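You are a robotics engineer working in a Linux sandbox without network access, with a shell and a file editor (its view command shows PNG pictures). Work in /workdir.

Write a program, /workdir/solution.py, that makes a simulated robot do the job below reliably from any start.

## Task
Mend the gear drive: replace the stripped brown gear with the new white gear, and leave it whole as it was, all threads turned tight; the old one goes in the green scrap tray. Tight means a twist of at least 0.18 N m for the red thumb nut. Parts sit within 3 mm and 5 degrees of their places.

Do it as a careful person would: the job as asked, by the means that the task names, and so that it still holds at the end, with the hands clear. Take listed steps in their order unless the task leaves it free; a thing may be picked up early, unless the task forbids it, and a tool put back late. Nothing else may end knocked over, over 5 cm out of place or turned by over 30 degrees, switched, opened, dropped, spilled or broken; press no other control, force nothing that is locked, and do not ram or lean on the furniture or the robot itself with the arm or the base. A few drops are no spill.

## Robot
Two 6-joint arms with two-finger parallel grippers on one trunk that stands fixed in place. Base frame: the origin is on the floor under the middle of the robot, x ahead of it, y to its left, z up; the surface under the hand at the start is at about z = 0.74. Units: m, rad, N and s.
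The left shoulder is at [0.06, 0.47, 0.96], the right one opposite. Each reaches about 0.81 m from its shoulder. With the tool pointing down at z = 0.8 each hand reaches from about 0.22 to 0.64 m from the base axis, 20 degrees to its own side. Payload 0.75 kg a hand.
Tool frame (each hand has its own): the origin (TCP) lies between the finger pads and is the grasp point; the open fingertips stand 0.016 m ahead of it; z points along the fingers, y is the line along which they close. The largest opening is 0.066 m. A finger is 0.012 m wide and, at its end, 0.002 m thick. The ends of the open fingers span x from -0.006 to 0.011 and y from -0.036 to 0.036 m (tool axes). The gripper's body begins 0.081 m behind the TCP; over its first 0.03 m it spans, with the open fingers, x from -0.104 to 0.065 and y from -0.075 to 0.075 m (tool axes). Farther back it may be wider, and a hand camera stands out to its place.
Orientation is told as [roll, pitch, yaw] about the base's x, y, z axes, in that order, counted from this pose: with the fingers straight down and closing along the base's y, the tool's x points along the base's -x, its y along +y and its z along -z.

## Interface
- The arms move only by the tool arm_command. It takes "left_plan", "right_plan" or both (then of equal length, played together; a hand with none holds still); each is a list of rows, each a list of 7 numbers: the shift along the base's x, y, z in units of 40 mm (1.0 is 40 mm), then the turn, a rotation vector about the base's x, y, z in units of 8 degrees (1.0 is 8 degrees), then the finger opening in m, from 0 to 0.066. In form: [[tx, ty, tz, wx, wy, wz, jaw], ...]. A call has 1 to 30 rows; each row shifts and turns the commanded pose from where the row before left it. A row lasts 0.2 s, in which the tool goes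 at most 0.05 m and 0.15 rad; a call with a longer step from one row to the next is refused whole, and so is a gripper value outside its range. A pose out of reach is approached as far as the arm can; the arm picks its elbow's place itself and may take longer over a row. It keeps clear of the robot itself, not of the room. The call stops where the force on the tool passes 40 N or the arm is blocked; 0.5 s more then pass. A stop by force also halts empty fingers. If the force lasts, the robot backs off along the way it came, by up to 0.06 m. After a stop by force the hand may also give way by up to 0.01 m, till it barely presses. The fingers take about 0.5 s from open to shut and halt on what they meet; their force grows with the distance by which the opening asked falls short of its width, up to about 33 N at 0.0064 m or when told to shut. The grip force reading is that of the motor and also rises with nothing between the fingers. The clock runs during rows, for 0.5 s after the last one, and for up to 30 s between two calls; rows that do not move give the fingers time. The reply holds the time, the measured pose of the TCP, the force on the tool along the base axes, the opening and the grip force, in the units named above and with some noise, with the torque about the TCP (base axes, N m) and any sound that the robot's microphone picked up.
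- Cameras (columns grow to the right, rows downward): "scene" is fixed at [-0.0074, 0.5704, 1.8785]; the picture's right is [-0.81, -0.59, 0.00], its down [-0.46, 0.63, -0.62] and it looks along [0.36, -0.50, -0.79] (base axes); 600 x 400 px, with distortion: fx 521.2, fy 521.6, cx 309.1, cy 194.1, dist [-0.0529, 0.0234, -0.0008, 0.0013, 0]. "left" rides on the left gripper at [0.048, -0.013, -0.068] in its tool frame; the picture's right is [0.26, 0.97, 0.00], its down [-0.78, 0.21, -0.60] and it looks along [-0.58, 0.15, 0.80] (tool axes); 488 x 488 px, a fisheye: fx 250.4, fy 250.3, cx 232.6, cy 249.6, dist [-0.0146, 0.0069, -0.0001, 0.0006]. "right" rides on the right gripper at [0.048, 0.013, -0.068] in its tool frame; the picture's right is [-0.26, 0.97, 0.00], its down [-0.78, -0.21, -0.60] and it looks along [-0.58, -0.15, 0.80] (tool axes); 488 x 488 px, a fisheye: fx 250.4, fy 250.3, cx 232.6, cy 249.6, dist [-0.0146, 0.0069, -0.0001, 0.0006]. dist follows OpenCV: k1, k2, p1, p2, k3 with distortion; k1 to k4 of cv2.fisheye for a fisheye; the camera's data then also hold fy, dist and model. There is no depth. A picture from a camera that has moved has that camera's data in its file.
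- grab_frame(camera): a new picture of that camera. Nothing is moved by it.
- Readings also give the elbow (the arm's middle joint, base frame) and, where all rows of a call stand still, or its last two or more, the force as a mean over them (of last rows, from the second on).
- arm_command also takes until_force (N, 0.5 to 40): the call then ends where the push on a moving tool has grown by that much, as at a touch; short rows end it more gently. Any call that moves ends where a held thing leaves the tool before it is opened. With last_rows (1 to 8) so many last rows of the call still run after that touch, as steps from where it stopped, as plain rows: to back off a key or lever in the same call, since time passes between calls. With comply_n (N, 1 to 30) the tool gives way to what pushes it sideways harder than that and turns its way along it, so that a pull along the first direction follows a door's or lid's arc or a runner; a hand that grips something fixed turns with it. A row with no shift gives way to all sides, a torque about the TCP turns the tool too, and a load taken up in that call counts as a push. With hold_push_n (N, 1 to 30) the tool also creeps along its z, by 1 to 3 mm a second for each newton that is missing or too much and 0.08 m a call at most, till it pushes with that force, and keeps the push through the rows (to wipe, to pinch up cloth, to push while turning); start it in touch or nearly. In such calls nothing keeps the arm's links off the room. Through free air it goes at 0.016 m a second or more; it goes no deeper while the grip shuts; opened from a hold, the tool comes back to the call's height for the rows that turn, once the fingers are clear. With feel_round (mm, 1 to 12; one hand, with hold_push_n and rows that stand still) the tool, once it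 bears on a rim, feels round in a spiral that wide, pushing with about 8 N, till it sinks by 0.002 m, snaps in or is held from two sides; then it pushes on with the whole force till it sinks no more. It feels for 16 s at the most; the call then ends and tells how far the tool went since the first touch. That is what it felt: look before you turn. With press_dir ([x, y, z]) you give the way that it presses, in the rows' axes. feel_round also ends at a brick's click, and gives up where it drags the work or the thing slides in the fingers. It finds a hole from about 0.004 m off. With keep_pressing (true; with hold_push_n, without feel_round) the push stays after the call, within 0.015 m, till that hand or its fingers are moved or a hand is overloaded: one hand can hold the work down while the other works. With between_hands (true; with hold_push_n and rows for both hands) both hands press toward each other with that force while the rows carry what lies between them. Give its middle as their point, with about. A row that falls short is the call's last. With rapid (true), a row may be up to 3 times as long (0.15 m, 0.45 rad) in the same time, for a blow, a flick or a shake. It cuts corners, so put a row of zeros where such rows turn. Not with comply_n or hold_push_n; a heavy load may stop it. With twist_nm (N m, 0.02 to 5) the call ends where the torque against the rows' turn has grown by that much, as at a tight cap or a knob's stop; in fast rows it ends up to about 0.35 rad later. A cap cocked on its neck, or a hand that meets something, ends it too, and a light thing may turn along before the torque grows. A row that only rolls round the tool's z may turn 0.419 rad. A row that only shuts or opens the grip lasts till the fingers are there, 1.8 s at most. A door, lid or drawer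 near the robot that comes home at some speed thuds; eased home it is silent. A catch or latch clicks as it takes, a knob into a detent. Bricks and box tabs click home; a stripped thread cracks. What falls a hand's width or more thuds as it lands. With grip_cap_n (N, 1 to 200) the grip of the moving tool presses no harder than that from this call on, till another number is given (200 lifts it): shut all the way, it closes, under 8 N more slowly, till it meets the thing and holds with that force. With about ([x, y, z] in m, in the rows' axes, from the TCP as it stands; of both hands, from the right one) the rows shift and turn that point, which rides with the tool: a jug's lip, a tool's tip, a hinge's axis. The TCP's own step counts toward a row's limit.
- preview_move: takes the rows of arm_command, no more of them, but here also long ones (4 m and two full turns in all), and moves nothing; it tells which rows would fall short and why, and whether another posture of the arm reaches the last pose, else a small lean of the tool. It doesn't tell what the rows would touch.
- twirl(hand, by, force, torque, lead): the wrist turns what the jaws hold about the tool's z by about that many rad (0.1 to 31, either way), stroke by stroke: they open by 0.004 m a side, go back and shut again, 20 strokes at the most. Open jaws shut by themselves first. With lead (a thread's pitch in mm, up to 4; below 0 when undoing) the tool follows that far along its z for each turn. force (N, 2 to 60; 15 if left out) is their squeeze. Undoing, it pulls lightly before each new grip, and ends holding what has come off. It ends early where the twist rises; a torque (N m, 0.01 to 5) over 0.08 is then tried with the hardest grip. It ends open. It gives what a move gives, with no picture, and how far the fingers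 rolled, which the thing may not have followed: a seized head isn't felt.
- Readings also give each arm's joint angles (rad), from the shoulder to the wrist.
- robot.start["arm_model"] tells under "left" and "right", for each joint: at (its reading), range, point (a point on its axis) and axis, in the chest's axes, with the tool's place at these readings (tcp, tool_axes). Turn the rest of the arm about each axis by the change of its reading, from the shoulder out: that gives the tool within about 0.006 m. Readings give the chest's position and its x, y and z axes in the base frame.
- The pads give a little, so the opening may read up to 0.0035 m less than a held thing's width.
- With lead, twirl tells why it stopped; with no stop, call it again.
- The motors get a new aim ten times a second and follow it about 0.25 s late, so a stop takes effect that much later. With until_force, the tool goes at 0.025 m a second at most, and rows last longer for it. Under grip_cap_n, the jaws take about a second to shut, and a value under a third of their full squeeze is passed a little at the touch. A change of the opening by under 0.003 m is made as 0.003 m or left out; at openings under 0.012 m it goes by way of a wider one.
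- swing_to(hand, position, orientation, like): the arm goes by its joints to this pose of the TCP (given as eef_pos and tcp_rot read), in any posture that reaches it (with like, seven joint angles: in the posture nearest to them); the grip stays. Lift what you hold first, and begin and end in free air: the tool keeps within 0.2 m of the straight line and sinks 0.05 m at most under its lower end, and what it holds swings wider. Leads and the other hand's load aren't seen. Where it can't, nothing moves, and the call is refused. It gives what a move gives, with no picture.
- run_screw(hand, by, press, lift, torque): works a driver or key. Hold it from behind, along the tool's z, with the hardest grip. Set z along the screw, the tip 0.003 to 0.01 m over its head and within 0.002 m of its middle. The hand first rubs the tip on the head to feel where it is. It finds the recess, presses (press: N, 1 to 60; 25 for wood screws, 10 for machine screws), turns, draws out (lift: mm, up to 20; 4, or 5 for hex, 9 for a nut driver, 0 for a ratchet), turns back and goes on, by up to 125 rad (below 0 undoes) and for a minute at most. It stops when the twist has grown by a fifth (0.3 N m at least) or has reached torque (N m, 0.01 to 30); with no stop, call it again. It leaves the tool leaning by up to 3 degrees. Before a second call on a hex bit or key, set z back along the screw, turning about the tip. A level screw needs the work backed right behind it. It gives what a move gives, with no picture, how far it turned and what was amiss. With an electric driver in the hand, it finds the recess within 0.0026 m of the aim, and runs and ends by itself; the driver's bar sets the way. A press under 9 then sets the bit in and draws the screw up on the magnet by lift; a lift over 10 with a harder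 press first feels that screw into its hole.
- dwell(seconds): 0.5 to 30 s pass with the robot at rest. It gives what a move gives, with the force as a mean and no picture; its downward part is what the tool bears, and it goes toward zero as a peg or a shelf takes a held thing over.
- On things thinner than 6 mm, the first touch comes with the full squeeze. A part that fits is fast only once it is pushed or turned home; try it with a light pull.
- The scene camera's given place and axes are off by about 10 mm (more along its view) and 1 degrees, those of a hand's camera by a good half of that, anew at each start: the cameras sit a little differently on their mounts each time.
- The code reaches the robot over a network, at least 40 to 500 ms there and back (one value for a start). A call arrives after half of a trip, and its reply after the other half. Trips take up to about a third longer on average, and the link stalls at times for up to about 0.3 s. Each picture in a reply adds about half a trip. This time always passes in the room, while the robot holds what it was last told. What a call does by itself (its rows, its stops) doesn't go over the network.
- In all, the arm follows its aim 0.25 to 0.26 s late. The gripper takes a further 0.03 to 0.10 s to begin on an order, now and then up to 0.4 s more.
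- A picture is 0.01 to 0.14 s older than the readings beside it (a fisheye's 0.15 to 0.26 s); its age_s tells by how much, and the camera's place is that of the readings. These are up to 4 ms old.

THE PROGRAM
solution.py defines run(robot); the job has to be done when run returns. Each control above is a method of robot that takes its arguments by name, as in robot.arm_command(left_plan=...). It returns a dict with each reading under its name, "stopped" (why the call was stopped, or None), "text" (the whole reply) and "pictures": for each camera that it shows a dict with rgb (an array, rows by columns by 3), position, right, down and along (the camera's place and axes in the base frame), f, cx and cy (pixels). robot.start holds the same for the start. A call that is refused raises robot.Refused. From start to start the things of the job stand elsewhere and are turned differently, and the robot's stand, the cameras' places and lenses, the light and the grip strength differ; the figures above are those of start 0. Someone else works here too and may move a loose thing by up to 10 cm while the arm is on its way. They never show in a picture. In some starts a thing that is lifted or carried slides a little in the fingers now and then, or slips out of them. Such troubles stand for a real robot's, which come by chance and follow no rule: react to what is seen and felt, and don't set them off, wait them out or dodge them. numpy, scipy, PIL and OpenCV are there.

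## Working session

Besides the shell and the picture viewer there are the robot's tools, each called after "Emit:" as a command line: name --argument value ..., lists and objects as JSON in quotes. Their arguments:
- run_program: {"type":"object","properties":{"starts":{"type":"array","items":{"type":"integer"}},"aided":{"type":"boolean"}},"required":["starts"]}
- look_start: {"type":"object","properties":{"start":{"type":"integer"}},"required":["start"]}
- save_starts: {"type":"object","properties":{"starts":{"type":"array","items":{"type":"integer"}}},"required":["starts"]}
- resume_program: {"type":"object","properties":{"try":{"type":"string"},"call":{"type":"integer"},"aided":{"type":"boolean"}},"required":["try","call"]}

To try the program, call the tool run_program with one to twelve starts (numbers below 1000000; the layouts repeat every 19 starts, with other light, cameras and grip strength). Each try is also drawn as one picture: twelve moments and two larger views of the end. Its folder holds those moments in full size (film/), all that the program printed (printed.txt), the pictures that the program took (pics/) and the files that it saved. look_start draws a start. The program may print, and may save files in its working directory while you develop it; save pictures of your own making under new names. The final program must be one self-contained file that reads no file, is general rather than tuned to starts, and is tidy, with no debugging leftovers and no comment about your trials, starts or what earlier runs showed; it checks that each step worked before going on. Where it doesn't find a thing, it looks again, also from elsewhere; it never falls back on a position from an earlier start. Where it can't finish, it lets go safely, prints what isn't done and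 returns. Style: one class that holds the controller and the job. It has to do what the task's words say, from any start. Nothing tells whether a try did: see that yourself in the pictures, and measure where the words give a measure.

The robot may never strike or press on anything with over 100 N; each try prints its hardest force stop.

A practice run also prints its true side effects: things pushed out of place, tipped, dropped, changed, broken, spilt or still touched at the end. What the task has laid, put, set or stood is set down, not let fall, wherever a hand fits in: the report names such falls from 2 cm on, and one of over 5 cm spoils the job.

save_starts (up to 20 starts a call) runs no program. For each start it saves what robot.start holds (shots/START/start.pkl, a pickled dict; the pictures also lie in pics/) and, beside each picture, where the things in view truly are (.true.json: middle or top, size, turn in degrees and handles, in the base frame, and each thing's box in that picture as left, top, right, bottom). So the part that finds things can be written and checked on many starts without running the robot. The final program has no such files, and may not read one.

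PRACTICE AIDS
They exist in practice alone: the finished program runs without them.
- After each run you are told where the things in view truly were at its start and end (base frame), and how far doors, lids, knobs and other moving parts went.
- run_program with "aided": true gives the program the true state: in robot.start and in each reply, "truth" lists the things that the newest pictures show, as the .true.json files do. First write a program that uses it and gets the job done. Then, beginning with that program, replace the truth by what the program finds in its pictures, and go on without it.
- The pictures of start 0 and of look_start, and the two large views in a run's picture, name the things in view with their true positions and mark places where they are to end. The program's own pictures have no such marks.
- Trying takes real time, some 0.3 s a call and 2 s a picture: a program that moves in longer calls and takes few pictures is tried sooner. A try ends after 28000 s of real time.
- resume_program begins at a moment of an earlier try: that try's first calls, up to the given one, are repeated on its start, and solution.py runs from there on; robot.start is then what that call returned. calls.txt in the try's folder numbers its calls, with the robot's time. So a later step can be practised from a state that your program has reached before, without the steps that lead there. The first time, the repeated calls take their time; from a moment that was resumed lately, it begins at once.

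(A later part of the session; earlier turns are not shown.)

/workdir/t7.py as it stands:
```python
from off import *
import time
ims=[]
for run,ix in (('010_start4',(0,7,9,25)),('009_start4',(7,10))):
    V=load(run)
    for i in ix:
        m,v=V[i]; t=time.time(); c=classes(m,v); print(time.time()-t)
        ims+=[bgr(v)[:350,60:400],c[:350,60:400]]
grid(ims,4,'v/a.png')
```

```bash
cd /workdir && sed -n 420,930p core.py
```

```text
    def clearance(self, heights, pose, cloud):
        points = apply(pose, cloud)
        return (points[:, 2] - heights[self.cells(points)]).min()

    def clear_of(self, pose, margin):
        """The pose, raised till the hand and its load are that far over everything."""
        return raised(pose, max(0, margin - self.clearance(self.heights(), pose, self.moving_cloud())))

    # ------------------------------------------------------------ motion
    def call(self, control, **arguments):
        self.reply = getattr(self.robot, control)(**arguments)
        if self.held and self.reply[self.hand + "_grip_width"] < 0.6 * self.pinch.width:
            part, self.held = self.held, None
            self.last_seen[part] = self.tool()[:3, 3]
            raise Mishap(f"the {NAMES[part]} left the fingers")
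        return self.reply["stopped"]

    def play(self, steps, rest=0, **options):
        plan = [[*(step[:3] / 0.04).tolist(), *(np.degrees(step[3:]) / 8).tolist(), float(self.jaw[self.hand])]
                for step in list(steps) + [np.zeros(6)] * rest]
        return self.call("arm_command", **{self.hand + "_plan": plan}, **options)

    def follow(self, path, rest=2, **options):
        """Takes the tool through these poses, a row for each, with each joint's aim led by its friction play."""
        hand = self.hand
        joints, offsets, lag = self.read_joints(hand), self.offsets(hand), self.lag[hand]
        aim, rows = self.forward(hand, joints + JOINT_SAG + lag)[0], []
        for pose in path:
            following, miss = self.solve(hand, pose, joints + offsets)
            if miss > 1e-3:
                raise Mishap(f"the way is out of the {hand} arm's reach")
            change = following - offsets - joints
            lag = lag + np.clip(np.abs(change) / 0.0012, 0, 1) ** 2 * (np.sign(change) * JOINT_PLAY - lag)
            joints, before = joints + change, aim
            aim = self.forward(hand, joints + JOINT_SAG + lag)[0]
            rows.append(difference(aim, before))
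        self.lag[hand] = np.zeros(6)
        for first in range(0, len(rows), 28):
            stopped = self.play(rows[first:first + 28], rest if first + 28 >= len(rows) else 0, **options)
            if stopped:
                return stopped
        self.lag[hand] = np.clip(joints + lag - self.read_joints(hand), -JOINT_PLAY, JOINT_PLAY)
        return None

    @staticmethod
    def straight(start, goal, stride):
        way = difference(goal, start)
        count = int(1 + max(length(way[:3]) / stride, length(way[3:]) / 0.08))
        return [moved(start, way * (index + 1) / count) for index in range(count)]

    def move(self, goal, stride=0.02, **options):
        return self.follow(self.straight(self.tool(), goal, stride), **options)

    def settle(self, goal, near=0.0008, tries=4):
        """Corrects till the tool is that near the goal."""
        for attempt in range(tries):
            tool = self.tool()
            error = difference(goal, tool)
            if max(length(error[:2]), abs(error[2]) / 1.5, length(error[3:]) * 0.05) < near:
                return
            if self.move(moved(tool, error * (0.8 if attempt else 1))):
                raise Mishap("the hand met something")
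        if length(difference(goal, self.tool())[:3]) > 0.004:
            raise Mishap("the hand is held off its place")

    def travel(self, goal, margin=0.012):
        """Goes to a pose in free air, no higher on the way than it takes to clear everything."""
        hand, start = self.hand, self.tool()
        goal = self.within_reach(hand, goal)
        first, last = self.read_joints(hand) + self.offsets(hand), self.posture(hand, goal)
        if last is None:
            raise Mishap(f"a place is out of the {hand} arm's reach")
        count = int(1 + max(length(goal[:3, 3] - start[:3, 3]) / 0.03, np.abs(last - first).max() / 0.22))
        way = []
        for share in np.linspace(0, 1, 3 * count + 1):
            pose = self.forward(hand, first + share * (last - first))[0]
            way.append(frame(start[:3, 3] + share * (goal[:3, 3] - start[:3, 3]), pose[:3, :3]))
        heights, cloud = self.heights(), self.moving_cloud()
        lacks = [margin - self.clearance(heights, pose, cloud) for pose in way]
        level = max([pose[2, 3] + lack for pose, lack in zip(way, lacks) if lack > 0], default=0)
        way = [self.within_reach(hand, raised(pose, max(0, level - pose[2, 3]))) for pose in way[::3]]
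        path = way[1:]
        if level > start[2, 3]:
            path = self.straight(start, way[0], 0.02) + way
        if level > goal[2, 3]:
            path = path + way[-1:] + self.straight(way[-1], goal, 0.02)
        if self.follow(path, rapid=True):
            raise Mishap("the hand met something")

    def set_jaw(self, opening):
        if opening != self.jaw[self.hand]:
            self.jaw[self.hand] = opening
            self.play([], 1)
        return self.reply[self.hand + "_grip_width"]

    def withdraw(self, hand):
        """Takes a hand to its own side, clear of the work and of the other hand."""
        if hand not in self.resting:
            self.hand, shoulder = hand, self.arm[hand]["shoulder"]
            self.travel(frame(shoulder * [1, 0.85, 1] + [0.25, 0, 0.02], pointing(0)), margin=0.03)
            self.resting.add(hand)

    def use(self, hand):
        self.withdraw(HANDS[1 - HANDS.index(hand)])
        self.resting.discard(hand)
        self.hand = hand

    # ------------------------------------------------------------ pictures
    @staticmethod
    def told_camera(picture):
        axes = np.c_[picture["right"], picture["down"], picture["along"]]
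        return frame(picture["position"], Rotation.from_matrix(axes).as_matrix())

    def view_of(self, hand, picture):
        pose = self.told_camera(picture) @ inverse(self.told_mount[hand])
        return dict(picture, hand=hand, joints=self.read_joints(hand, pose), jaw=self.reply[hand + "_grip_width"],
                    image=cv2.GaussianBlur(picture["rgb"].astype(np.float32), (0, 0), 0.6))

    def look(self):
        return self.view_of(self.hand, self.robot.grab_frame(camera=self.hand)["pictures"][self.hand])

    def look_at(self, hand, target, distance, roll=0.0, ahead=0.0, aside=0.0):
        """Points a hand at the target from that far, leaning ahead and aside as seen from its shoulder."""
        self.use(hand)
        self.set_jaw(OPEN)
        bearing = self.bearing(hand, target)
        for extra in sorted(np.arange(-0.5, 0.91, 0.1), key=abs):
            rotation = turn((0, 0, bearing)) @ turn((aside, -ahead - extra, 0)) @ pointing(roll)
            pose = self.clear_of(frame(target - distance * rotation[:, 2], rotation), 0.025)
            if self.strain(hand, pose) < 1:
                self.travel(pose)
                return self.look()
        raise Mishap(f"a place is out of the {hand} hand's sight")

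    def camera(self, view):
        return self.tool(view) @ self.mount(view["hand"])

    @staticmethod
    def project(view, points):
        """Pixels of points given in a hand camera's frame."""
        radius = np.hypot(points[..., 0], points[..., 1]) + 1e-12
        angle = np.arctan2(radius, points[..., 2])
        scale = angle * np.polyval([*view["dist"][::-1], 1], angle ** 2) / radius
        return points[..., :2] * scale[..., None] * [view["f"], view["fy"]] + [view["cx"], view["cy"]]

    def rays(self, view, pixels):
        """Directions, in the base frame, in which these pixels look."""
        flat = (np.asarray(pixels) - [view["cx"], view["cy"]]) / [view["f"], view["fy"]]
        bent = np.linalg.norm(flat, axis=-1, keepdims=True) + 1e-12
        angle = bent / np.polyval([*view["dist"][::-1], 1], bent ** 2)
        return np.concatenate([flat / bent * np.sin(angle), np.cos(angle)], -1) @ self.camera(view)[:3, :3].T

    def on_level(self, view, pixels, height):
        """Where the rays of these pixels come down to that height."""
        eye, rays = self.camera(view)[:3, 3], self.rays(view, pixels)
        return eye + rays * (height - eye[2]) / np.minimum(rays[..., 2:], -0.05)

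    def in_camera(self, view):
        """The pose of each known thing in a view's camera frame."""
        to_camera = inverse(self.camera(view))
        poses = {name: to_camera @ pose for name, pose in self.things().items()}
        if self.held:
            poses[self.held] = inverse(self.mount(view["hand"])) @ self.grip
        return poses

    def finger_frames(self, view):
        to_camera = inverse(self.mount(view["hand"]))
        return [to_camera @ frame((0, side * view["jaw"] / 2, 0), np.diag([1, side, 1])) for side in (1, -1)]

    def visible(self, view, points, things):
        """Which points (camera frame) lie in the picture and behind neither a finger nor a thing."""
        pixels = self.project(view, points)
        height, width = view["image"].shape[:2]
        seen = (pixels > 6).all(1) & (pixels < [width - 7, height - 7]).all(1)
        seen &= np.arctan2(np.hypot(*points[:, :2].T), points[:, 2]) < 1.05
        bodies = [(FINGER, pose, 0.001) for pose in self.finger_frames(view)]
        bodies += [(body, pose, -0.0004) for name, pose in things.items() for body in SOLIDS[name]]
        for body, pose, margin in bodies:
            to_body = inverse(pose)
            seen &= ~behind(body, to_body[:3, 3], apply(to_body, points), margin)
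        return seen

    def shadow(self, view, bodies, grow):
        """The pixels that these pairs of a solid and its pose (camera frame) take up."""
        mask = np.zeros(view["image"].shape[:2], np.uint8)
        for body, pose in bodies:
            points = apply(pose, body.cloud)
            points = points[points[:, 2] > 0.35 * np.hypot(points[:, 0], points[:, 1])]
            if len(points) > 2:
                fill_hull(mask, self.project(view, points))
        return cv2.dilate(mask, np.ones((2 * grow + 1,) * 2, np.uint8)) > 0

    def blind(self, view):
        """The pixels that show the gripper, or nothing."""
        if "blind" not in view:
            rows, columns = np.indices(view["image"].shape[:2])
            across, down = (columns - view["cx"]) / view["f"], (rows - view["cy"]) / view["fy"]
            view["blind"] = (self.shadow(view, [(FINGER, pose) for pose in self.finger_frames(view)], 4)
                             | (np.hypot(across, down) > 1.0) | (down > 0.35))
        return view["blind"]

    def taken(self, view, names):
        """The pixels that these known things take up."""
        poses = self.in_camera(view)
        return self.shadow(view, [(body, poses[name]) for name in names if name in poses for body in SOLIDS[name]], 3)

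    def colours(self, view):
        """For the table and each part, which pixels have its colour, judged against the table's own."""
        if "colours" in view:
            return view["colours"]
        red, green, blue = np.log(cv2.GaussianBlur(view["image"], (0, 0), 0.8) + 4).transpose(2, 0, 1)
        tones, seen = np.stack([red - blue, green - (red + blue) / 2, green], -1), ~self.blind(view)
        warm = seen & (abs(tones[..., 0] - 0.37) < 0.2) & (abs(tones[..., 1] - 0.04) < 0.07) & (green > 4)
        usual = np.median(tones[warm], 0) if warm.sum() > 500 else np.array([0.37, 0.04, 5.1])
        wood = (warm & (abs(tones - usual) < [0.1, 0.05, 0.8]).all(2)).astype(np.float32)
        shrunk = cv2.resize(np.dstack([(tones - usual) * wood[..., None], wood]).astype(np.float32), (61, 61),
                            interpolation=cv2.INTER_AREA)
        local = cv2.resize(cv2.GaussianBlur(shrunk, (0, 0), 4), wood.shape[::-1])
        warmth, tint, light = (tones - usual - local[..., :3] / (local[..., 3:] + 0.02)).transpose(2, 0, 1)
        grey = (warmth < -0.12) & (warmth > -0.6) & (abs(tint) < 0.12)
        masks = {"table": (warmth > -0.12) & (warmth < 0.22) & (abs(tint) < 0.07) & (light > -1.0),
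                 "nut": (warmth > 0.3) & (tint < -0.2), "bridge": (warmth < -0.65) & (abs(tint) < 0.2),
                 "tray": tint > 0.2, "brown": (warmth > 0.25) & (abs(tint) < 0.2),
                 "black": (light < -0.75) & (warmth > -0.65) & (warmth < 0.15) & (abs(tint) < 0.15),
                 "white": grey & (light > -0.75)}
        view["colours"] = {name: mask & seen for name, mask in masks.items()}
        return view["colours"]

    def part_mask(self, view, part):
        mask = self.colours(view)[part]
        alike = {"white": ["base"], "black": ["bridge"], "brown": []}.get(part, [])
        mask = mask & ~self.taken(view, alike)
        return cv2.morphologyEx(mask.astype(np.uint8), cv2.MORPH_CLOSE, np.ones((5, 5), np.uint8))

    def map_table(self, view):
        """Notes which cells of the table the view shows bare, and which covered."""
        index = np.moveaxis(np.indices(MAP_SHAPE), 0, -1)
        points = apply(inverse(self.camera(view)), np.dstack([MAP_CORNER + CELL * index, np.full(MAP_SHAPE, self.table())]))
        pixels = self.project(view, points)
        hidden = self.blind(view) | self.taken(view, SOLIDS)
        hidden[[0, -1]] = hidden[:, [0, -1]] = True
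        seen = (sample(hidden.astype(np.uint8), pixels) == 0) & (np.linalg.norm(points, axis=2) < 0.42)
        wood = sample(cv2.erode(self.colours(view)["table"].astype(np.uint8), np.ones((2, 2))), pixels) > 0
        self.bare |= seen & wood
        self.covered = np.where(seen, ~wood, self.covered)

    # ------------------------------------------------------------ fitting edges
    def linearise(self, view, pose, edges):
        """Pixels, normals and roughness of edge samples, and how a twist of the pose moves them along the normals."""
        points = apply(pose, edges[:, :3])
        pixels = self.project(view, points)
        slope = np.stack([self.project(view, points + 1e-5 * axis) - pixels for axis in pose[:3, :3].T], -1) / 1e-5
        tangent = np.einsum("nij,nj->ni", slope, edges[:, 3:6])
        scale = np.linalg.norm(tangent, axis=1) + 1e-9
        normal = tangent[:, ::-1] * [-1, 1] / scale[:, None]
        push = np.einsum("ni,nij->nj", normal, slope)
        return pixels, normal, scale * edges[:, 6], np.c_[push, np.cross(edges[:, :3], push)]

    @staticmethod
    def edge_peaks(image, pixels, normal, rough, reach):
        """Offsets along the normals, and the strength of the edge that peaks at each (0 for none)."""
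        offsets = np.arange(-reach - 0.5, reach + 0.51, 0.5)
        grid = pixels[:, None] + offsets[None, :, None] * normal[:, None]
        across = (normal * np.maximum(0.5, 0.7 * rough)[:, None])[:, None]
        along = (normal[:, ::-1] * [1, -1] * np.maximum(1.2, 1.1 * rough)[:, None])[:, None]
        step = sum(sample(image, grid + side * along + across) - sample(image, grid + side * along - across)
                   for side in (-1, -0.5, 0, 0.5, 1)) / 5
        slope = np.linalg.norm(step, axis=2)
        before, here, after = slope[:, :-2], slope[:, 1:-1], slope[:, 2:]
        peak = (here >= before) & (here > after)
        shift = 0.25 * (before - after) / np.minimum(before - 2 * here + after, -1e-6)
        return offsets[1:-1] + peak * shift, peak * here ** 2 / (here ** 2 + (8 + rough[:, None]) ** 2)

    def fit(self, view, pose, doubt, edges, starts=1):
        """Fits edge samples to the picture, from a pose (camera frame) with this covariance.

        Gives the pose, the share of samples that lie on an edge, and the fit's normal equations."""
        image, weight = view["image"], np.linalg.inv(doubt)
        pixels, normal, rough, slope = self.linearise(view, pose, edges)
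        spread = np.sqrt(np.einsum("ni,ij,nj->n", slope, doubt, slope).mean())
        twists = np.zeros((1, 6))
        if starts > 1:
            reach = min(40, int(3 * spread) + 3)
            offsets, strength = self.edge_peaks(image, pixels, normal, rough, reach)
            grid = np.arange(-reach, reach + 0.1, 0.5)
            width = max(1.0, spread / 4)
            field = (strength[:, None] * np.exp(-0.5 * ((grid[:, None] - offsets[:, None]) / width) ** 2)).max(2)
            random = np.random.default_rng(0).multivariate_normal(np.zeros(6), 1.5 * doubt, 3000)
            cells = np.clip(np.rint(2 * (random @ slope.T + reach)).astype(int), 0, len(grid) - 1)
            merit = field[np.arange(len(edges)), cells].sum(1)
            twists = np.vstack([twists, random[np.argsort(-merit)[:starts - 1]]])
            spread = spread / 2
        best = None
        for twist in twists:
            for width in np.geomspace(np.clip(spread, 1.2, 8), 0.8, 7):
                pixels, normal, rough, slope = self.linearise(view, pose @ nudge(twist), edges)
                widths = np.hypot(width, 0.35 * rough)
                offsets, strength = self.edge_peaks(image, pixels, normal, rough, int(2.5 * widths.max()) + 1)
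                match = strength * np.exp(-0.5 * (offsets / widths[:, None]) ** 2)
                pick = np.arange(len(edges)), match.argmax(1)
                trust = strength[pick] / (1 + (offsets[pick] / widths) ** 2) ** 2 / np.maximum(widths, 1.0) ** 2
                matrix, vector = slope.T @ (trust[:, None] * slope), slope.T @ (trust * offsets[pick])
                step = np.linalg.solve(matrix + weight, vector - weight @ twist)
                twist, vector = twist + step, vector - matrix @ step
            merit = match[pick].sum() - 0.25 * twist @ weight @ twist
            if best is None or merit > best[0]:
                best = merit, pose @ nudge(twist), match[pick].mean(), matrix, vector
        return best[1:]

    @staticmethod
    def outline(part, pose):
        """A part's edge samples, with the flanks of its drums as a camera at the pose's origin sees them."""
        eye, edges = inverse(pose)[:2, 3], [EDGES[part]]
        for radius, low, high, teeth in DRUMS.get(part, ()):
            radius += 0.7 * teeth
            if length(eye) > 1.5 * radius:
                for angle in np.arctan2(eye[1], eye[0]) + np.array([1, -1]) * np.arccos(radius / length(eye)):
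                    x, y = radius * np.cos(angle), radius * np.sin(angle)
                    edges.append(line((x, y, low), (x, y, high), int(1 + (high - low) / 0.003)))
        return np.vstack(edges)

    def fit_part(self, view, part, pose, doubt, starts=6):
        """Fits a part from a pose in the camera's frame. Gives its pose there, the share and the information."""
        things, found = self.in_camera(view), pose
        for attempt in range(2):
            edges = self.outline(part, found)
            edges = edges[self.visible(view, apply(found, edges[:, :3]), {**things, part: found})]
            if len(edges) < 15:
                return pose, 0.0, np.zeros((6, 6))
            found, share, matrix, _ = self.fit(view, found, doubt, edges, 1 if attempt else starts)
        self.note(part, view, found, edges, share, pose)
        return found, share, np.linalg.solve(np.eye(6) + matrix @ VIEW_NOISE, matrix)

    def note(self, *a):
        pass

    # ------------------------------------------------------------ calibration
    def calibrate_mount(self, view):
        """Finds the camera's place on its gripper from the outlines of the open fingers."""
        finger = FINGER_EDGES + [0, view["jaw"] / 2, 0, 0, 0, 0, 0]
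        edges = np.vstack([finger, finger * [1, -1, 1, -1, 1, -1, 1]])
        to_camera = inverse(self.told_mount[view["hand"]])
        shade = np.log(cv2.GaussianBlur(view["image"].mean(2), (0, 0), 1.5) + 10)
        normal, shift = self.linearise(view, to_camera, edges)[1], np.zeros(3)
        for step, count in ((0.002, 8), (0.0005, 4)):
            shifts = shift + step * np.stack(np.meshgrid(*[np.arange(-count, count + 1)] * 3), -1).reshape(-1, 3)
            pixels = self.project(view, apply(to_camera, edges[None, :, :3] + shifts[:, None]))
            contrast = sample(shade, pixels - 3 * normal) - sample(shade, pixels + 3 * normal)
            shift = shifts[np.clip(contrast, -0.8, 0.8).mean(1).argmax()]
        doubt = np.diag(np.array([0.002] * 3 + [0.008] * 3) ** 2)
        pose, share, matrix, vector = self.fit(view, to_camera @ frame(shift), doubt, edges)
        self.note("fingers", view, pose, edges, share, to_camera)
        if share > 0.6:
            self.add_sighting(view, "fingers", pose, matrix, vector)
        return share > 0.6

    def predict(self, hand, joints, what):
        """The pose of the drive or the fingers in the camera, and its slope by the unknowns."""
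        first, slope = 12 * HANDS.index(hand), np.zeros((6, len(self.state)))
        tool, jacobian = self.forward(hand, joints + self.offsets(hand))
        camera = tool @ self.mount(hand)
        thing = self.drive() if what == "drive" else tool

        def carried(motion, origin):
            spin = motion[3:].T
            return np.vstack([motion[:3] + np.cross(spin, thing[:3, 3] - origin).T, spin.T])

        slope[:, first + 6:first + 12] = -carried(np.kron(np.eye(2), tool[:3, :3]), camera[:3, 3])
        if what == "drive":
            slope[:, first:first + 6] = -carried(jacobian, tool[:3, 3])
            slope[[0, 1, 2, 5], [24, 25, 26, 27]] = 1
        return inverse(camera) @ thing, np.kron(np.eye(2), thing[:3, :3].T) @ slope

    def add_sighting(self, view, what, pose, matrix, vector):
        """Adds a fitted pose to the evidence, and solves for all unknowns again."""
        soften = np.linalg.inv(np.eye(6) + matrix @ VIEW_NOISE)
        self.sightings.append((view["hand"], view["joints"], what, pose, soften @ matrix, soften @ vector))
        for _ in range(1 if view["hand"] in self.calibrated else 3):
            total, pull = self.prior_weight.copy(), self.prior_weight @ (self.prior - self.state)
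            for hand, joints, kind, seen, weight, lean in self.sightings:
                expected, slope = self.predict(hand, joints, kind)
                total += slope.T @ weight @ slope
                pull += slope.T @ (lean - weight @ twist_of(inverse(seen) @ expected))
            self.covariance = np.linalg.inv(total)
            self.state = self.state + self.covariance @ pull

    def fit_drive(self, view, pose, doubt, starts):
        edges = np.vstack([EDGES["base"]] + [EDGES[part] + [*SEATS[part], 0, 0, 0, 0] for part in ("bridge", "nut")
                                             if part in self.seated and (part != "nut" or self.nut_rise == 0)])
        things, found = self.in_camera(view), pose
        for attempt in range(2):
            shift = found @ inverse(things["base"])
            shown = edges[self.visible(view, apply(found, edges[:, :3]), {
                name: place if name == self.held else shift @ place for name, place in things.items()})]
            if len(shown) < 40:
                return pose, 0.0, None, None
            found, share, matrix, vector = self.fit(view, found, doubt, shown, 1 if attempt else starts)
        self.note("drive", view, found, shown, share, pose)
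        return found, share, matrix, vector

    def sight_drive(self, view):
        """Fits the drive in a view and, where that holds, learns from it."""
        pose, slope = self.predict(view["hand"], view["joints"], "drive")
        doubt = slope @ self.covariance @ slope.T + 4 * VIEW_NOISE
        found, share, *equations = self.fit_drive(view, pose, doubt, 6)
        if share > 0.55:
            self.add_sighting(view, "drive", found, *equations)
        return share > 0.55

    def drive_guesses(self, view):
        """Poses of the drive that would put its red nut on a blue bar of the bridge's size."""
        level = TABLE_Z + BASE_HEIGHT
        reds, blues = self.colours(view)["nut"], self.colours(view)["bridge"]
        count, labels = cv2.connectedComponents(cv2.dilate((reds | blues).astype(np.uint8), np.ones((3, 3))))
        guesses = []
        for label in range(1, count):
            red, blue = (np.argwhere(mask & (labels == label))[:, ::-1] for mask in (reds, blues))
            if len(red) < 25 or len(blue) < len(red):
                continue
            nut = self.on_level(view, red, level + 0.055)[:, :2]
            bar = self.on_level(view, blue, level + 0.04)[:, :2]
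            spreads, axes = np.linalg.eigh(np.cov(bar.T))
            if 0.003 < nut.std(0).mean() < 0.012 and 0.015 < np.sqrt(spreads[1]) < 0.06:
                for along in (axes[:, 1], -axes[:, 1]):
                    guesses.append(upright(*(nut.mean(0) + SHAFT_Y * along), level, np.arctan2(-along[0], along[1])))
        return [guess for guess in guesses if self.in_work_area(guess[:3, 3])]

    def in_work_area(self, point):
        return point[0] > 0.15 and length(point[:2] - self.arm[self.nearest_hand(point)]["shoulder"][:2]) < 0.8

    def lock_on_drive(self, hand, near):
        """Finds the drive from above with a hand that is not calibrated yet."""
        view = self.look_at(hand, np.r_[near[:2], TABLE_Z + BASE_HEIGHT], 0.17, roll=-self.bearing(hand, near) / 2)
        to_camera, fits = inverse(self.camera(view)), []
        for guess in self.drive_guesses(view):
            doubt = doubt_of(guess, [0.003, 0.003, 0.01, 0.05, 0.05, 0.06], guess[:3, 3] + [0, 0, 0.055])
            fits.append((*self.fit_drive(view, to_camera @ guess, doubt, 12), guess))
        found, share, matrix, vector, guess = max(fits, key=lambda fit: fit[1], default=[0] * 5)
        if share < 0.6:
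            return False
        if not self.calibrated:
            self.prior[[24, 25, 27]] = self.state[[24, 25, 27]] = *guess[:2, 3], np.arctan2(guess[1, 0], guess[0, 0])
        self.add_sighting(view, "drive", found, matrix, vector)
        return True

    def survey(self, hand, places):
        """Calibrates a hand by looking at the drive from all round, and maps the table meanwhile."""
        if not any(self.lock_on_drive(hand, place) for place in places):
            raise Unfinished("the gear drive was not found")
        views = []
        for distance, roll, ahead, aside in ((0.13, 0.9, 0, 0), (0.11, 0.5, 0.35, 0.25), (0.11, -0.5, 0.35, -0.25),
                                             (0.1, -1.2, 0, 0), (0.1, 0, 0, 0), (0.12, 1.4, 0.2, 0),
                                             (0.14, -0.6, 0.2, 0), (0.1, 0.4, 0, -0.2)):
            view = self.look_at(hand, self.drive()[:3, 3], distance, roll, ahead, aside)
            if self.sight_drive(view):
                views.append(view)
            if len(views) == 5:
                break
        if len(views) < 3:
            raise Unfinished(f"the {hand} hand could not be calibrated on the drive")
        self.calibrated.add(hand)
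        for view in views:
            self.map_table(view)

    def sweep(self, near):
        """Places spread over the work area, the nearest first."""
        places = [np.array([x, y, TABLE_Z]) for x in (0.33, 0.53) for y in (-0.3, -0.1, 0.1, 0.3)]
        return [np.r_[near[:2], TABLE_Z]] + sorted(places, key=lambda place: length(place[:2] - near[:2]))

    def prepare(self):
        views = [self.view_of(hand, self.robot.start["pictures"][hand]) for hand in HANDS]
        for view in views:
            if not self.calibrate_mount(view):
                if not any(self.calibrate_mount(self.look_at(view["hand"], np.array([0.33, y, TABLE_Z]), 0.2))
                           for y in (0.0, 0.1, -0.1)):
                    raise Unfinished(f"the {view['hand']} camera does not show its fingers")
        places = [guess[:3, 3] for view in views for guess in self.drive_guesses(view)[::2]]
        places += self.sweep(np.array([0.42, 0.0]))
        first = self.nearest_hand(places[0])
        for hand in (first, HANDS[1 - HANDS.index(first)]):
            self.survey(hand, places)
            places = [self.drive()[:3, 3]] * 2
        for part in ("tray", "white"):
            self.search(part)

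    # ------------------------------------------------------------ finding loose things
    def candidates(self, view, part):
        """Places where the view shows a patch of the part's colour and about its size."""
        count, labels, stats, middles = cv2.connectedComponentsWithStats(self.part_mask(view, part))
        eye, found = self.camera(view)[:3, 3], []
        usual = {"bridge": 0.004, "tray": 0.01}.get(part, 2.2 * RADII[part] ** 2)
        for middle, area in zip(middles[1:], stats[1:, cv2.CC_STAT_AREA]):
            place = self.on_level(view, middle, self.table() + 0.02)
            size = area * (length(place - eye) / view["f"]) ** 2 / usual
            if area > 40 and 0.25 < size < 2.5 and self.in_work_area(place):
                found.append((place, abs(np.log(size))))
        return found

    def close_up(self, view, part, place):
        """A small pinhole picture round a place: its camera, the part's patch in it and each pixel's weight."""
        eye = self.camera(view)[:3, 3]
        along = (place - eye) / length(place - eye)
        camera = frame(eye, Rotation.align_vectors([along], [[0, 0, 1]])[0].as_matrix())
        focus = 32 * length(place - eye) / (RADII[part] + 0.025)
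        grid = np.dstack([*np.meshgrid(*[np.arange(64) - 31.5] * 2), np.full((64, 64), focus)])
        pixels = self.project(view, grid @ camera[:3, :3].T @ self.camera(view)[:3, :3])
        patch = sample(self.part_mask(view, part) * np.float32(1), pixels) > 0.5
        labels = ndimage.label(ndimage.binary_dilation(patch))[0]
        nearby = np.hypot(grid[..., 0], grid[..., 1]) < 32 * RADII[part] / (RADII[part] + 0.025)
        sizes = np.bincount(labels[nearby & patch], minlength=1)
```

```bash
cd /workdir && sed -n 930,1430p core.py
```

```text
        sizes = np.bincount(labels[nearby & patch], minlength=1)
        patch &= (sizes > 0.1 * sizes.max())[np.minimum(labels, len(sizes) - 1)] & (labels < len(sizes))
        hidden = sample(self.taken(view, set(SOLIDS) - {part}) * np.float32(1), pixels)
        weight = np.where(patch, 1, (1 - 0.7 * hidden) * (1 - sample(self.blind(view) * np.float32(1), pixels)))
        return inverse(camera), focus, patch, weight

    @staticmethod
    def overlap(part, pose, close_ups):
        """How well the part's silhouette in this pose covers its patches: intersection over union."""
        total = 0
        for to_camera, focus, patch, weight in close_ups:
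            drawn, seen = np.zeros((64, 64), np.uint8), to_camera @ pose
            for body in SOLIDS[part]:
                points = apply(seen, body.corners)
                fill_hull(drawn, points[:, :2] / np.maximum(points[:, 2:], 0.01) * focus + 31.5)
            both = np.count_nonzero(drawn & patch)
            total += both / (np.vdot(weight, drawn) + np.count_nonzero(patch) - both + 10)
        return total / len(close_ups)

    @staticmethod
    def triangulate(close_ups, place):
        """The point nearest to the rays through the middles of the patches."""
        total, pull = 0.01 * np.eye(3), 0.01 * place
        for to_camera, focus, patch, _ in close_ups:
            if patch.any():
                camera = inverse(to_camera)
                ray = camera[:3, :3] @ np.r_[np.argwhere(patch).mean(0)[::-1] - 31.5, focus]
                across = np.eye(3) - np.outer(ray, ray) / (ray @ ray)
                total, pull = total + across, pull + across @ camera[:3, 3]
        return np.linalg.solve(total, pull)

    def likely_poses(self, part, close_ups, place):
        """The poses, of all ways that the part can lie, whose silhouettes fit best."""
        steps = np.arange(0, 2 * np.pi, np.pi / 12)
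        if part in DRUMS:
            angles = [(yaw, 0, tilt) for tilt in steps[:13] for yaw in steps[::1 if np.sin(tilt) > 0.1 else 24]]
        else:
            angles = list(product(steps[:12], *([[0], [0]] if part == "tray" else [(0, 0.4, -0.4), steps[::2]])))
        poses = [frame(place, rotation) @ frame(-MIDDLES[part])
                 for rotation in Rotation.from_euler("ZXY", angles).as_matrix()]
        poses.sort(key=lambda pose: -self.overlap(part, pose, close_ups))
        chosen = []
        for pose in poses:
            if len(chosen) < 7 and all(pose[:3, 2] @ other[:3, 2] < 0.9 for other in chosen):
                chosen.append(pose)
        random, spread = np.random.default_rng(0), np.array([0.004] * 3 + [0.2 * (part != "tray")] * 2 + [0.2])
        for pose in chosen:
            best, middle = self.overlap(part, pose, close_ups), pose @ frame(MIDDLES[part])
            for scale in np.geomspace(1, 0.08, 250):
                trial = moved(middle, scale * spread * random.normal(size=6) * (random.random(6) < 0.5))
                score = self.overlap(part, trial @ frame(-MIDDLES[part]), close_ups)
                if score > best:
                    best, middle = score, trial
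            yield middle @ frame(-MIDDLES[part])

    def fit_views(self, views, part, pose, spread):
        """Fits a part to one view after the other. Gives its pose and the mean share."""
        doubt, shares = doubt_of(pose, spread, apply(pose, MIDDLES[part])), []
        for view in views:
            camera = self.camera(view)
            found, share, information = self.fit_part(view, part, inverse(camera) @ pose, doubt + VIEW_NOISE, 4)
            pose, doubt = camera @ found, np.linalg.inv(np.linalg.inv(doubt) + information)
            shares.append(share)
        return pose, np.mean(shares)

    def stood_up(self, pose, height):
        """The pose made level, with its foot at that height."""
        axis = np.cross(pose[:3, 2], (0, 0, 1))
        return frame((*pose[:2, 3], height), turn(axis / (length(axis) + 1e-12) * tilt_of(pose)) @ pose[:3, :3])

    def recognise(self, views, part, place):
        """The part's pose from close views of a place, or None if it isn't there."""
        for _ in range(2):
            close_ups = [self.close_up(view, part, place) for view in views]
            place = self.triangulate(close_ups, place)
        heights, results = self.heights(part), []
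        poses = list(self.likely_poses(part, close_ups, place))
        enough = max(0.45, max(self.overlap(part, pose, close_ups) for pose in poses) - 0.12)
        for pose in poses:
            if self.overlap(part, pose, close_ups) < enough:
                continue
            standing = tilt_of(pose) < 0.35 and abs(pose[2, 3] - self.table()) < 0.012
            for start, spread in [(pose, ANYHOW)] * (part != "tray") + [(self.stood_up(pose, self.table()), RESTING)] * standing:
                found, share = self.fit_views(views, part, start, spread)
                overlap = self.overlap(part, found, close_ups)
                afloat = max(0, self.clearance(heights, found, CLOUDS[part]) - 0.002)
                sunk = max(0, self.table() - 0.002 - apply(found, CLOUDS[part])[:, 2].min())
                merit = overlap + share - 20 * (afloat + sunk) + 0.05 * (spread is RESTING) + 0.01 * found[2, 2]
                self.tell(part, found, overlap, share, merit)
                results.append((merit, found))
        merit, pose = max(results, key=lambda result: result[0], default=(0, None))
        return pose if merit > 1.05 else None

    def tell(self, *a):
        pass

    def settle_in(self, part, pose):
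        """Notes where a part was found."""
        seat = self.seat(part) if part in SEATS else None
        if seat is not None and length(pose[:3, 3] - seat[:3, 3]) < 0.003 and tilt_of(pose) < 0.1:
            self.seated.add(part)
            return
        self.loose[part] = pose
        footprint = np.zeros(MAP_SHAPE, bool)
        footprint[self.cells(apply(pose, CLOUDS[part]))] = True
        self.covered &= ndimage.distance_transform_edt(~footprint) * CELL > 0.015

    def study(self, part, place):
        """Looks at a place from two sides, and notes the part if it lies there."""
        hand, distance = self.nearest_hand(place), 0.06 + 1.2 * RADII[part]
        views = [self.look_at(hand, place, distance, -side * 0.7, 0.1, side * 0.3) for side in (1, -1)]
        pose = self.recognise(views, part, place)
        if pose is not None:
            self.settle_in(part, pose)
            for view in views:
                self.map_table(view)
        return pose is not None

    def search(self, part):
        """Looks for a part, first where it was last seen and then all over the work area."""
        self.forget(part)
        near, tried = self.last_seen.get(part, self.drive()[:3, 3]), []
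        for target in self.sweep(near):
            view = self.look_at(self.nearest_hand(target), target, 0.22)
            self.map_table(view)
            for place, _ in sorted(self.candidates(view, part), key=lambda c: length(c[0] - near) + 0.1 * c[1])[:3]:
                if sum(length(place - other) < 0.03 for other in tried) < 2:
                    tried.append(place)
                    if self.study(part, place):
                        return
        raise Unfinished(f"the {NAMES[part]} was not found")

    def confirm(self, view, part):
        """Checks that a part is where it is thought to be, and refines its pose if it is loose."""
        pose = self.things()[part]
        found, share = self.fit_views([view], part, pose, RESTING if tilt_of(pose) < 0.1 else 1.5 * ANYHOW)
        overlap = self.overlap(part, found, [self.close_up(view, part, apply(found, MIDDLES[part]))])
        self.tell(part, found, overlap, share, None)
        if part in self.seated:
            there = share > 0.35 and length(found[:3, 3] - pose[:3, 3]) < 0.003
        else:
            there = share + overlap > 1.0
            self.loose[part] = found
        if not there:
            self.forget(part)
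            raise Mishap(f"the {NAMES[part]} is not where it was expected")

    def check_grip(self, view):
        """Finds how the part sits in the fingers now."""
        mount = self.mount(self.hand)
        doubt = doubt_of(self.grip, IN_HAND, apply(self.grip, self.pinch.point))
        found, share, _ = self.fit_part(view, self.held, inverse(mount) @ self.grip, doubt, 10)
        if share > 0.3:
            self.grip = mount @ found
        return share > 0.3

    # ------------------------------------------------------------ planning
    def grasps(self, part, pose):
        """All ways to take a part, as (cost, pinch, tool pose)."""
        for pinch in PINCHES[part]:
            angles = np.arange(24) * np.pi / 12 if pinch.axis is None else (np.array([0, 2]) + pinch.axis) * np.pi / 2
            for angle in angles:
                closing = pose[:3, :2] @ [np.cos(angle), np.sin(angle)]
                if abs(closing[2]) > (0.72 if pinch.axis is not None else 0.2):
                    continue
                down = closing * closing[2] - [0, 0, 1]
                down /= length(down)
                for lean in LEANS:
                    rotation = np.c_[np.cross(closing, down), closing, down] @ turn((0, -lean, 0))
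                    tool = frame(apply(pose, pinch.point), rotation) @ frame((-PAD_X, 0, -pinch.depth))
                    yield 1.5 * abs(lean) + 2 * abs(closing[2]) + 0.3 * (pinch is not PINCHES[part][0]), pinch, tool

    def free_spots(self, part):
        """Bare places on the table with their costs, the best first, and a map of the room round each cell."""
        free = self.bare & ~ndimage.binary_opening(self.covered, np.ones((3, 3)))
        free = ndimage.binary_closing(free, np.ones((3, 3))) & (self.heights(part) < self.table() + 0.001)
        room = ndimage.distance_transform_edt(free) * CELL
        seat = self.seat(part)[:3, 3]
        need = 0.02 + min(np.ptp(CLOUDS[part], axis=0)[:2]) / 2
        index = np.argwhere(room > need)
        places = MAP_CORNER + CELL * index
        reach = np.linalg.norm(places - self.arm[self.nearest_hand(seat)]["shoulder"][:2], axis=1)
        costs = (3 * np.linalg.norm(places - seat[:2], axis=1) + 10 * np.maximum(0, reach - 0.55)
                 - 8 * np.minimum(room[tuple(index.T)] - need, 0.015) + 0.12)
        spots = []
        while len(places) and len(spots) < 30:
            best = costs.argmin()
            spots.append((costs[best], places[best]))
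            apart = np.linalg.norm(places - places[best], axis=1) > 0.022
            places, costs = places[apart], costs[apart]
        return spots, room

    def site(self, part, where):
        """What placing a part needs to know: costs and places of its foot, the room round them, and the heights."""
        heights, room = self.heights(part), None
        if where == "table":
            spots, room = self.free_spots(part)
            spots = [(cost, np.r_[place, self.table()]) for cost, place in spots]
        elif where == "tray":
            spots = [(15 * np.hypot(x, y), apply(self.loose["tray"], (x, y, TRAY_FLOOR)))
                     for x, y in product((0, 0.007, -0.007), (0, 0.01, -0.01))]
        else:
            spots = [(0, self.seat(part)[:3, 3])]
        return sorted(spots, key=lambda spot: spot[0]), room, heights

    def placing(self, hand, part, pinch, grip, where, site, budget=np.inf):
        """The best tool pose for putting down a part that is held thus, as (cost, pose); the pose may be None."""
        spots, room, heights = site
        gripper, load = self.gripper_cloud(hand, pinch.width + JAW_ROOM), CLOUDS[part]
        level = inverse(grip)[:3, :3]
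        needed = np.arctan2(-grip[0, 2], -grip[2, 2])
        yaws = np.arange(24) * np.pi / 12
        if where == "seat":
            if pinch is not PINCHES[part][0] or abs(needed) > 0.8:
                return budget, None
            leans, yaws = [needed], self.state[27] + (yaws if part in DRUMS else yaws[::12])
        else:
            leans = [lean for lean in (needed, *LEANS) if abs(lean) < 0.8]
        best = budget, None
        for lean in sorted(leans, key=lambda lean: abs(lean - needed)):
            held = frame(rotation=level @ turn((0, needed - lean, 0))) @ grip
            cloud = apply(held, load)
            middle = apply(held, MIDDLES[part])
            held = frame((-middle[0], -middle[1], -cloud[:, 2].min())) @ held
            tool = held @ inverse(grip)
            if apply(tool, gripper)[:, 2].min() < 0.0015 and where != "seat":
                continue
            base = 4 * abs(lean - needed) + abs(lean) + 10 * (np.ptp(cloud[:, 2]) > 0.1)
            for (cost, place), yaw in product(spots, yaws):
                if base + cost >= best[0]:
                    break
                shift = upright(*place, yaw)
                pose = shift @ tool
                if self.stretch(hand, pose) > REACH or self.clearance(heights, pose, gripper) < 0.001:
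                    continue
                if where != "seat" and self.clearance(heights, shift @ held, load) < -0.003:
                    continue
                if room is not None and room[self.cells(apply(shift @ held, load))].min() < 0.018:
                    continue
                top = raised(pose, max(0, 0.003 - self.clearance(heights, shift @ held, load)))
                if base + cost + max(0, self.stretch(hand, top) - 0.565) * 30 < best[0]:
                    total = base + cost + self.strain(hand, top)
                    best = (total, pose) if total < best[0] else best
        return best

    def plan(self, part, where):
        """The best hand, pinch and tool pose for taking a part so that it can be put there; None if there is none."""
        pose, site, heights = self.things()[part], self.site(part, where), self.heights()
        lift = max(0, 0.003 - self.clearance(site[2], pose, CLOUDS[part]))
        options = []
        for (cost, pinch, tool), hand in product(list(self.grasps(part, pose)), HANDS):
            stretch = self.stretch(hand, raised(tool, lift))
            if stretch < REACH:
                options.append((cost + 0.2 * (hand != self.hand), max(0, stretch - 0.565) * 30, hand, pinch, tool))
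        best, placings = (np.inf, None), {}
        for cost, least, hand, pinch, tool in sorted(options, key=lambda option: option[0] + option[1]):
            grip = inverse(tool) @ pose
            key = hand, pinch.point, pinch.axis is None or grip[1, pinch.axis] > 0, *grip[[0, 2], 2].round(1)
            if cost + least + placings.get(key, 0) >= best[0]:
                continue
            if self.clearance(heights, tool, self.gripper_cloud(hand, pinch.width + JAW_ROOM)) < 0.001:
                continue
            cost += self.strain(hand, raised(tool, lift))
            if cost < best[0]:
                if key not in placings:
                    placings[key] = self.placing(hand, part, pinch, grip, where, site, best[0] - cost + 0.5)[0]
                if cost + placings[key] < best[0]:
                    best = cost + placings[key], (hand, pinch, tool)
        return best[1]

    # ------------------------------------------------------------ handling
    def lift_clear(self):
        """Draws the hand, and what it holds, straight up off the shafts."""
        if self.move(self.within_reach(self.hand, self.clear_of(self.tool(), 0.008)), stride=0.006):
            raise Mishap("the hand is held down")

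    def pick(self, part, hand, pinch, tool):
        self.use(hand)
        grip = inverse(tool) @ self.things()[part]
        self.set_jaw(pinch.width + JAW_ROOM)
        self.travel(self.clear_of(raised(tool, 0.045), 0.012))
        view = self.look()
        if part in self.seated:
            self.sight_drive(view)
        self.confirm(view, part)
        self.map_table(view)
        tool = self.things()[part] @ inverse(grip)
        self.settle(self.within_reach(hand, raised(tool, self.tool()[2, 3] - tool[2, 3])), near=0.003)
        if self.move(tool, stride=0.008, until_force=20) and self.tool()[2, 3] > tool[2, 3] + 0.005:
            self.move(raised(self.tool(), 0.02))
            self.forget(part)
            raise Mishap(f"the fingers met something over the {NAMES[part]}")
        if part not in self.seated:
            self.confirm(self.look(), part)
            tool = self.things()[part] @ inverse(grip)
        self.settle(tool, near=0.001)
        self.forget(part)
        if abs(self.set_jaw(0) - pinch.width) > 0.003:
            raise Mishap(f"the fingers missed the {NAMES[part]}")
        self.held, self.pinch, self.grip = part, pinch, grip
        self.lift_clear()

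    def aim(self, where):
        tool = self.placing(self.hand, self.held, self.pinch, self.grip, where, self.site(self.held, where))[1]
        if tool is None:
            raise Mishap(f"the {NAMES[self.held]} can't be put on the {where} as it is held")
        return tool

    def put(self, where):
        """Carries the held part to a bare spot, the tray or its seat, lowers it till it bears and lets go."""
        part = self.held
        if part == "nut" and where == "seat":
            self.nut_rise = THREAD_TURNS * PITCH
        tool = self.aim(where)
        for _ in range(3):
            self.travel(self.clear_of(tool, 0.008 if where == "seat" else 0.014))
            view, before = self.look(), tool
            self.check_grip(view)
            if where == "tray":
                self.confirm(view, "tray")
            tool = self.aim(where)
            if length(difference(tool, before)[:3]) < 0.008 and length(difference(tool, before)[3:]) < 0.2:
                break
        self.settle(self.within_reach(self.hand, self.clear_of(tool, 0.005)), near=0.0008 if where == "seat" else 0.002)
        for force in (12, 18):
            self.move(raised(tool, -0.003), stride=0.004, until_force=force)
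            if self.tool()[2, 3] < tool[2, 3] + 0.0025:
                break
        else:
            self.lift_clear()
            raise Mishap(f"the {NAMES[part]} did not go all the way down")
        pose, self.held = self.tool() @ self.grip, None
        self.set_jaw(self.pinch.width + JAW_ROOM)
        self.move(self.within_reach(self.hand, raised(self.tool(), 0.045)), stride=0.01)
        if where == "seat":
            self.seated.add(part)
        elif tilt_of(pose) < 0.6:
            self.loose[part] = self.stood_up(pose, self.table() + TRAY_FLOOR * (where == "tray"))
        else:
            self.last_seen[part] = pose[:3, 3]
            return
        self.confirm(self.look(), part)

    def arrived(self, part, where):
        if where == "seat" or part not in self.loose:
            return where == "seat" and part in self.seated
        pose = self.loose[part]
        if where == "table":
            return tilt_of(pose) < 0.1 and pose[2, 3] < self.table() + 0.005
        cloud = apply(inverse(self.loose["tray"]) @ pose, CLOUDS[part])
        return (np.abs(cloud[:, :2]).max(0) < [0.05, 0.055]).all() and cloud[:, 2].min() < TRAY_FLOOR + 0.006

    def bring(self, part, where):
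        """Takes a part to where it belongs, by way of the table where it must be set upright or gripped anew."""
        failures = 0
        for _ in range(12):
            try:
                goal = "table" if failures >= 2 else where
                if not self.held:
                    for needed in (part, "tray")[:1 + (where == "tray")]:
                        if needed not in self.things():
                            self.search(needed)
                    if self.arrived(part, where):
                        return
                    plan = self.plan(part, where)
                    goal, failures = where if plan else "table", 0
                    plan = plan or self.plan(part, "table")
                    if plan is None:
                        raise Unfinished(f"the {NAMES[part]} lies where the fingers can't get at it")
                    self.pick(part, *plan)
                self.put(goal if goal != "tray" or "tray" in self.loose else "table")
            except Mishap as trouble:
                print(f"{str(trouble).capitalize()}; trying again.")
                failures += 1
                self.back_off()
        raise Unfinished(f"the {NAMES[part]} would not go to the {where}")

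    def back_off(self):
        try:
            if not self.held and self.jaw[self.hand] == 0:
                self.set_jaw(0.036)
            self.move(self.within_reach(self.hand, self.clear_of(raised(self.tool(), 0.01), 0.01)))
        except Mishap as trouble:
            print(f"{str(trouble).capitalize()}.")

    # ------------------------------------------------------------ the thumb nut
    def on_nut(self, yaw, rise):
        pinch = PINCHES["nut"][0]
        middle = apply(self.drive(), np.add(SEATS["nut"], pinch.point)) + [0, 0, rise]
        return frame(middle, pointing(yaw)) @ frame((-PAD_X, 0, -pinch.depth))

    def reach_nut(self):
        """Brings the nearer hand's open fingers round the nut. Gives the yaw in the middle of its wrist's range."""
        self.use(self.nearest_hand(self.seat("nut")[:3, 3]))
        self.pinch, middle = PINCHES["nut"][0], self.bearing(self.hand, self.seat("nut")[:3, 3])
        if self.posture(self.hand, self.on_nut(middle, 0)) is None:
            raise Unfinished("the red thumb nut is out of reach")
        self.set_jaw(self.pinch.width + JAW_ROOM)
        self.travel(self.on_nut(middle, self.nut_rise + 0.035))
        self.sight_drive(self.look())
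        self.settle(self.within_reach(self.hand, self.on_nut(middle, self.nut_rise + 0.02)), near=0.002)
        if self.move(self.on_nut(middle, self.nut_rise), stride=0.008):
            raise Mishap("the fingers met something over the red thumb nut")
        joints = self.read_joints(self.hand)
        return middle - joints[5] * self.forward(self.hand, joints)[1][5, 5], middle

    def roll(self, start, end, rises, step, **options):
        count = int(abs(end - start) / step) + 1
        path = [self.on_nut(start + share * (end - start), rises[0] + share * (rises[1] - rises[0]))
                for share in np.arange(1, count + 1) / count]
        return self.follow(path, rest=1, rapid=True, **options)

    def grip_nut(self, now, yaw):
        """Opens, rolls from one yaw to the other and grips the nut there."""
        self.set_jaw(self.pinch.width + JAW_ROOM)
        self.roll(now, yaw, [self.nut_rise] * 2, 0.4)
        self.settle(self.on_nut(yaw, self.nut_rise), near=0.0012, tries=3)
        if abs(self.set_jaw(0) - self.pinch.width) > 0.003:
            raise Mishap("the fingers missed the red thumb nut")

    def nut_is_free(self):
        """Pulls lightly on the gripped nut. If it comes up, it is in hand."""
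        tool, pull = self.tool(), np.array([0, 0, 0.007, 0, 0, 0])
        self.play([pull], 1)
        if self.tool()[2, 3] < tool[2, 3] + 0.003:
            self.play([-pull])
            return False
        self.forget("nut")
        self.held, self.grip = "nut", inverse(tool) @ frame(apply(tool, (PAD_X, 0, self.pinch.depth))) @ frame(
            np.negative(self.pinch.point))
        self.lift_clear()
        return True

    def unscrew(self):
        middle, yaw = self.reach_nut()
        thread, lead = THREAD_TURNS * PITCH, PITCH * ROLL_LIMIT / np.pi
        for _ in range(2 * THREAD_TURNS + 4):
            self.grip_nut(yaw, middle - ROLL_LIMIT)
            yaw, rises = middle + ROLL_LIMIT, (self.nut_rise, min(self.nut_rise + lead, thread))
            if self.roll(middle - ROLL_LIMIT, yaw, rises, 0.3):
                raise Mishap("the red thumb nut would not turn")
            self.nut_rise = rises[1]
            if self.nut_rise >= thread and self.nut_is_free():
                return
        raise Unfinished("the red thumb nut would not come off")

    def twist(self):
        return self.reply[self.hand + "_moment"][2]

    def screw_down(self):
        """Runs the nut down its thread and tightens it. Gives the twist reached, or None if it did not take."""
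        middle, yaw = self.reach_nut()
        lead, drags = PITCH * ROLL_LIMIT / np.pi, []
        for stroke in range(2 * THREAD_TURNS + 2):
            self.grip_nut(yaw, middle + ROLL_LIMIT)
            press = 0.001 * (stroke == 0)
            rises = self.nut_rise - press, max(self.nut_rise - lead, 0) - press
            snug = self.roll(middle + ROLL_LIMIT, middle - ROLL_LIMIT, rises, 0.3, twist_nm=0.16)
            yaw = middle + (self.tool_yaw() - middle + np.pi) % (2 * np.pi) - np.pi
            self.nut_rise = max(0, self.nut_rise - PITCH * (middle + ROLL_LIMIT - yaw) / (2 * np.pi))
            if snug and self.nut_rise < 1.5 * PITCH:
                break
            if not snug:
                drags.append(self.twist())
            if stroke == 1 and self.nut_is_free():
                return None
        else:
            raise Unfinished("the red thumb nut does not get tight")
        self.nut_rise, best = 0.0, 0
        self.grip_nut(yaw, max(yaw, middle - 1.5))
        for _ in range(12):
            self.play([np.array([0, 0, 0, 0, 0, -0.06])], 3)
            best = self.twist() - np.median(drags)
            if best > 1.5 * TIGHT:
                break
        self.set_jaw(self.pinch.width + JAW_ROOM)
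        self.move(self.within_reach(self.hand, raised(self.tool(), 0.045)), stride=0.01)
        return best

    def tool_yaw(self):
        return np.arctan2(-self.tool()[0, 1], self.tool()[1, 1])

    # ------------------------------------------------------------ the job
    def persist(self, step):
        for _ in range(3):
            try:
                return step()
            except Mishap as trouble:
                print(f"{str(trouble).capitalize()}; trying again.")
                self.back_off()
        raise Unfinished("a step failed three times")

    def mend(self):
        self.prepare()
        self.persist(self.unscrew)
        for part, where in STEPS:
            self.bring(part, where)
        twist = self.persist(self.screw_down)
        print(f"The gear drive is mended; the nut is tight at about {twist:.2f} N m.")
        for hand in HANDS:
            self.withdraw(hand)
```

```bash
cd /workdir && python - <<'E'
import re
s=open('core.py').read()
old=s[s.index('        grey = (warmth < -0.12)'):s.index('        view["colours"] = {name')]
new='''        grey = (warmth < -0.12) & (warmth > -0.5) & (abs(tint) < 0.12)
        masks = {"table": (warmth > -0.12) & (warmth < 0.22) & (abs(tint) < 0.07) & (light > -1.0),
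                 "nut": (warmth > 0.3) & (tint < -0.2), "bridge": (warmth < -0.55) & (abs(tint) < 0.2),
                 "tray": (tint > 0.18) & (warmth < -0.05), "brown": (warmth > 0.25) & (abs(tint) < 0.2),
                 "black": (light < -0.45) & (warmth > -0.55) & (warmth < 0.1) & (abs(tint) < 0.15),
                 "white": grey & (light > -0.45)}
'''
s=s.replace(old,new); open('core.py','w').write(s)
E
python t7.py
```

```text
0.05074310302734375
0.03524613380432129
0.0343480110168457
0.03109264373779297
0.029541015625
0.03034234046936035
```

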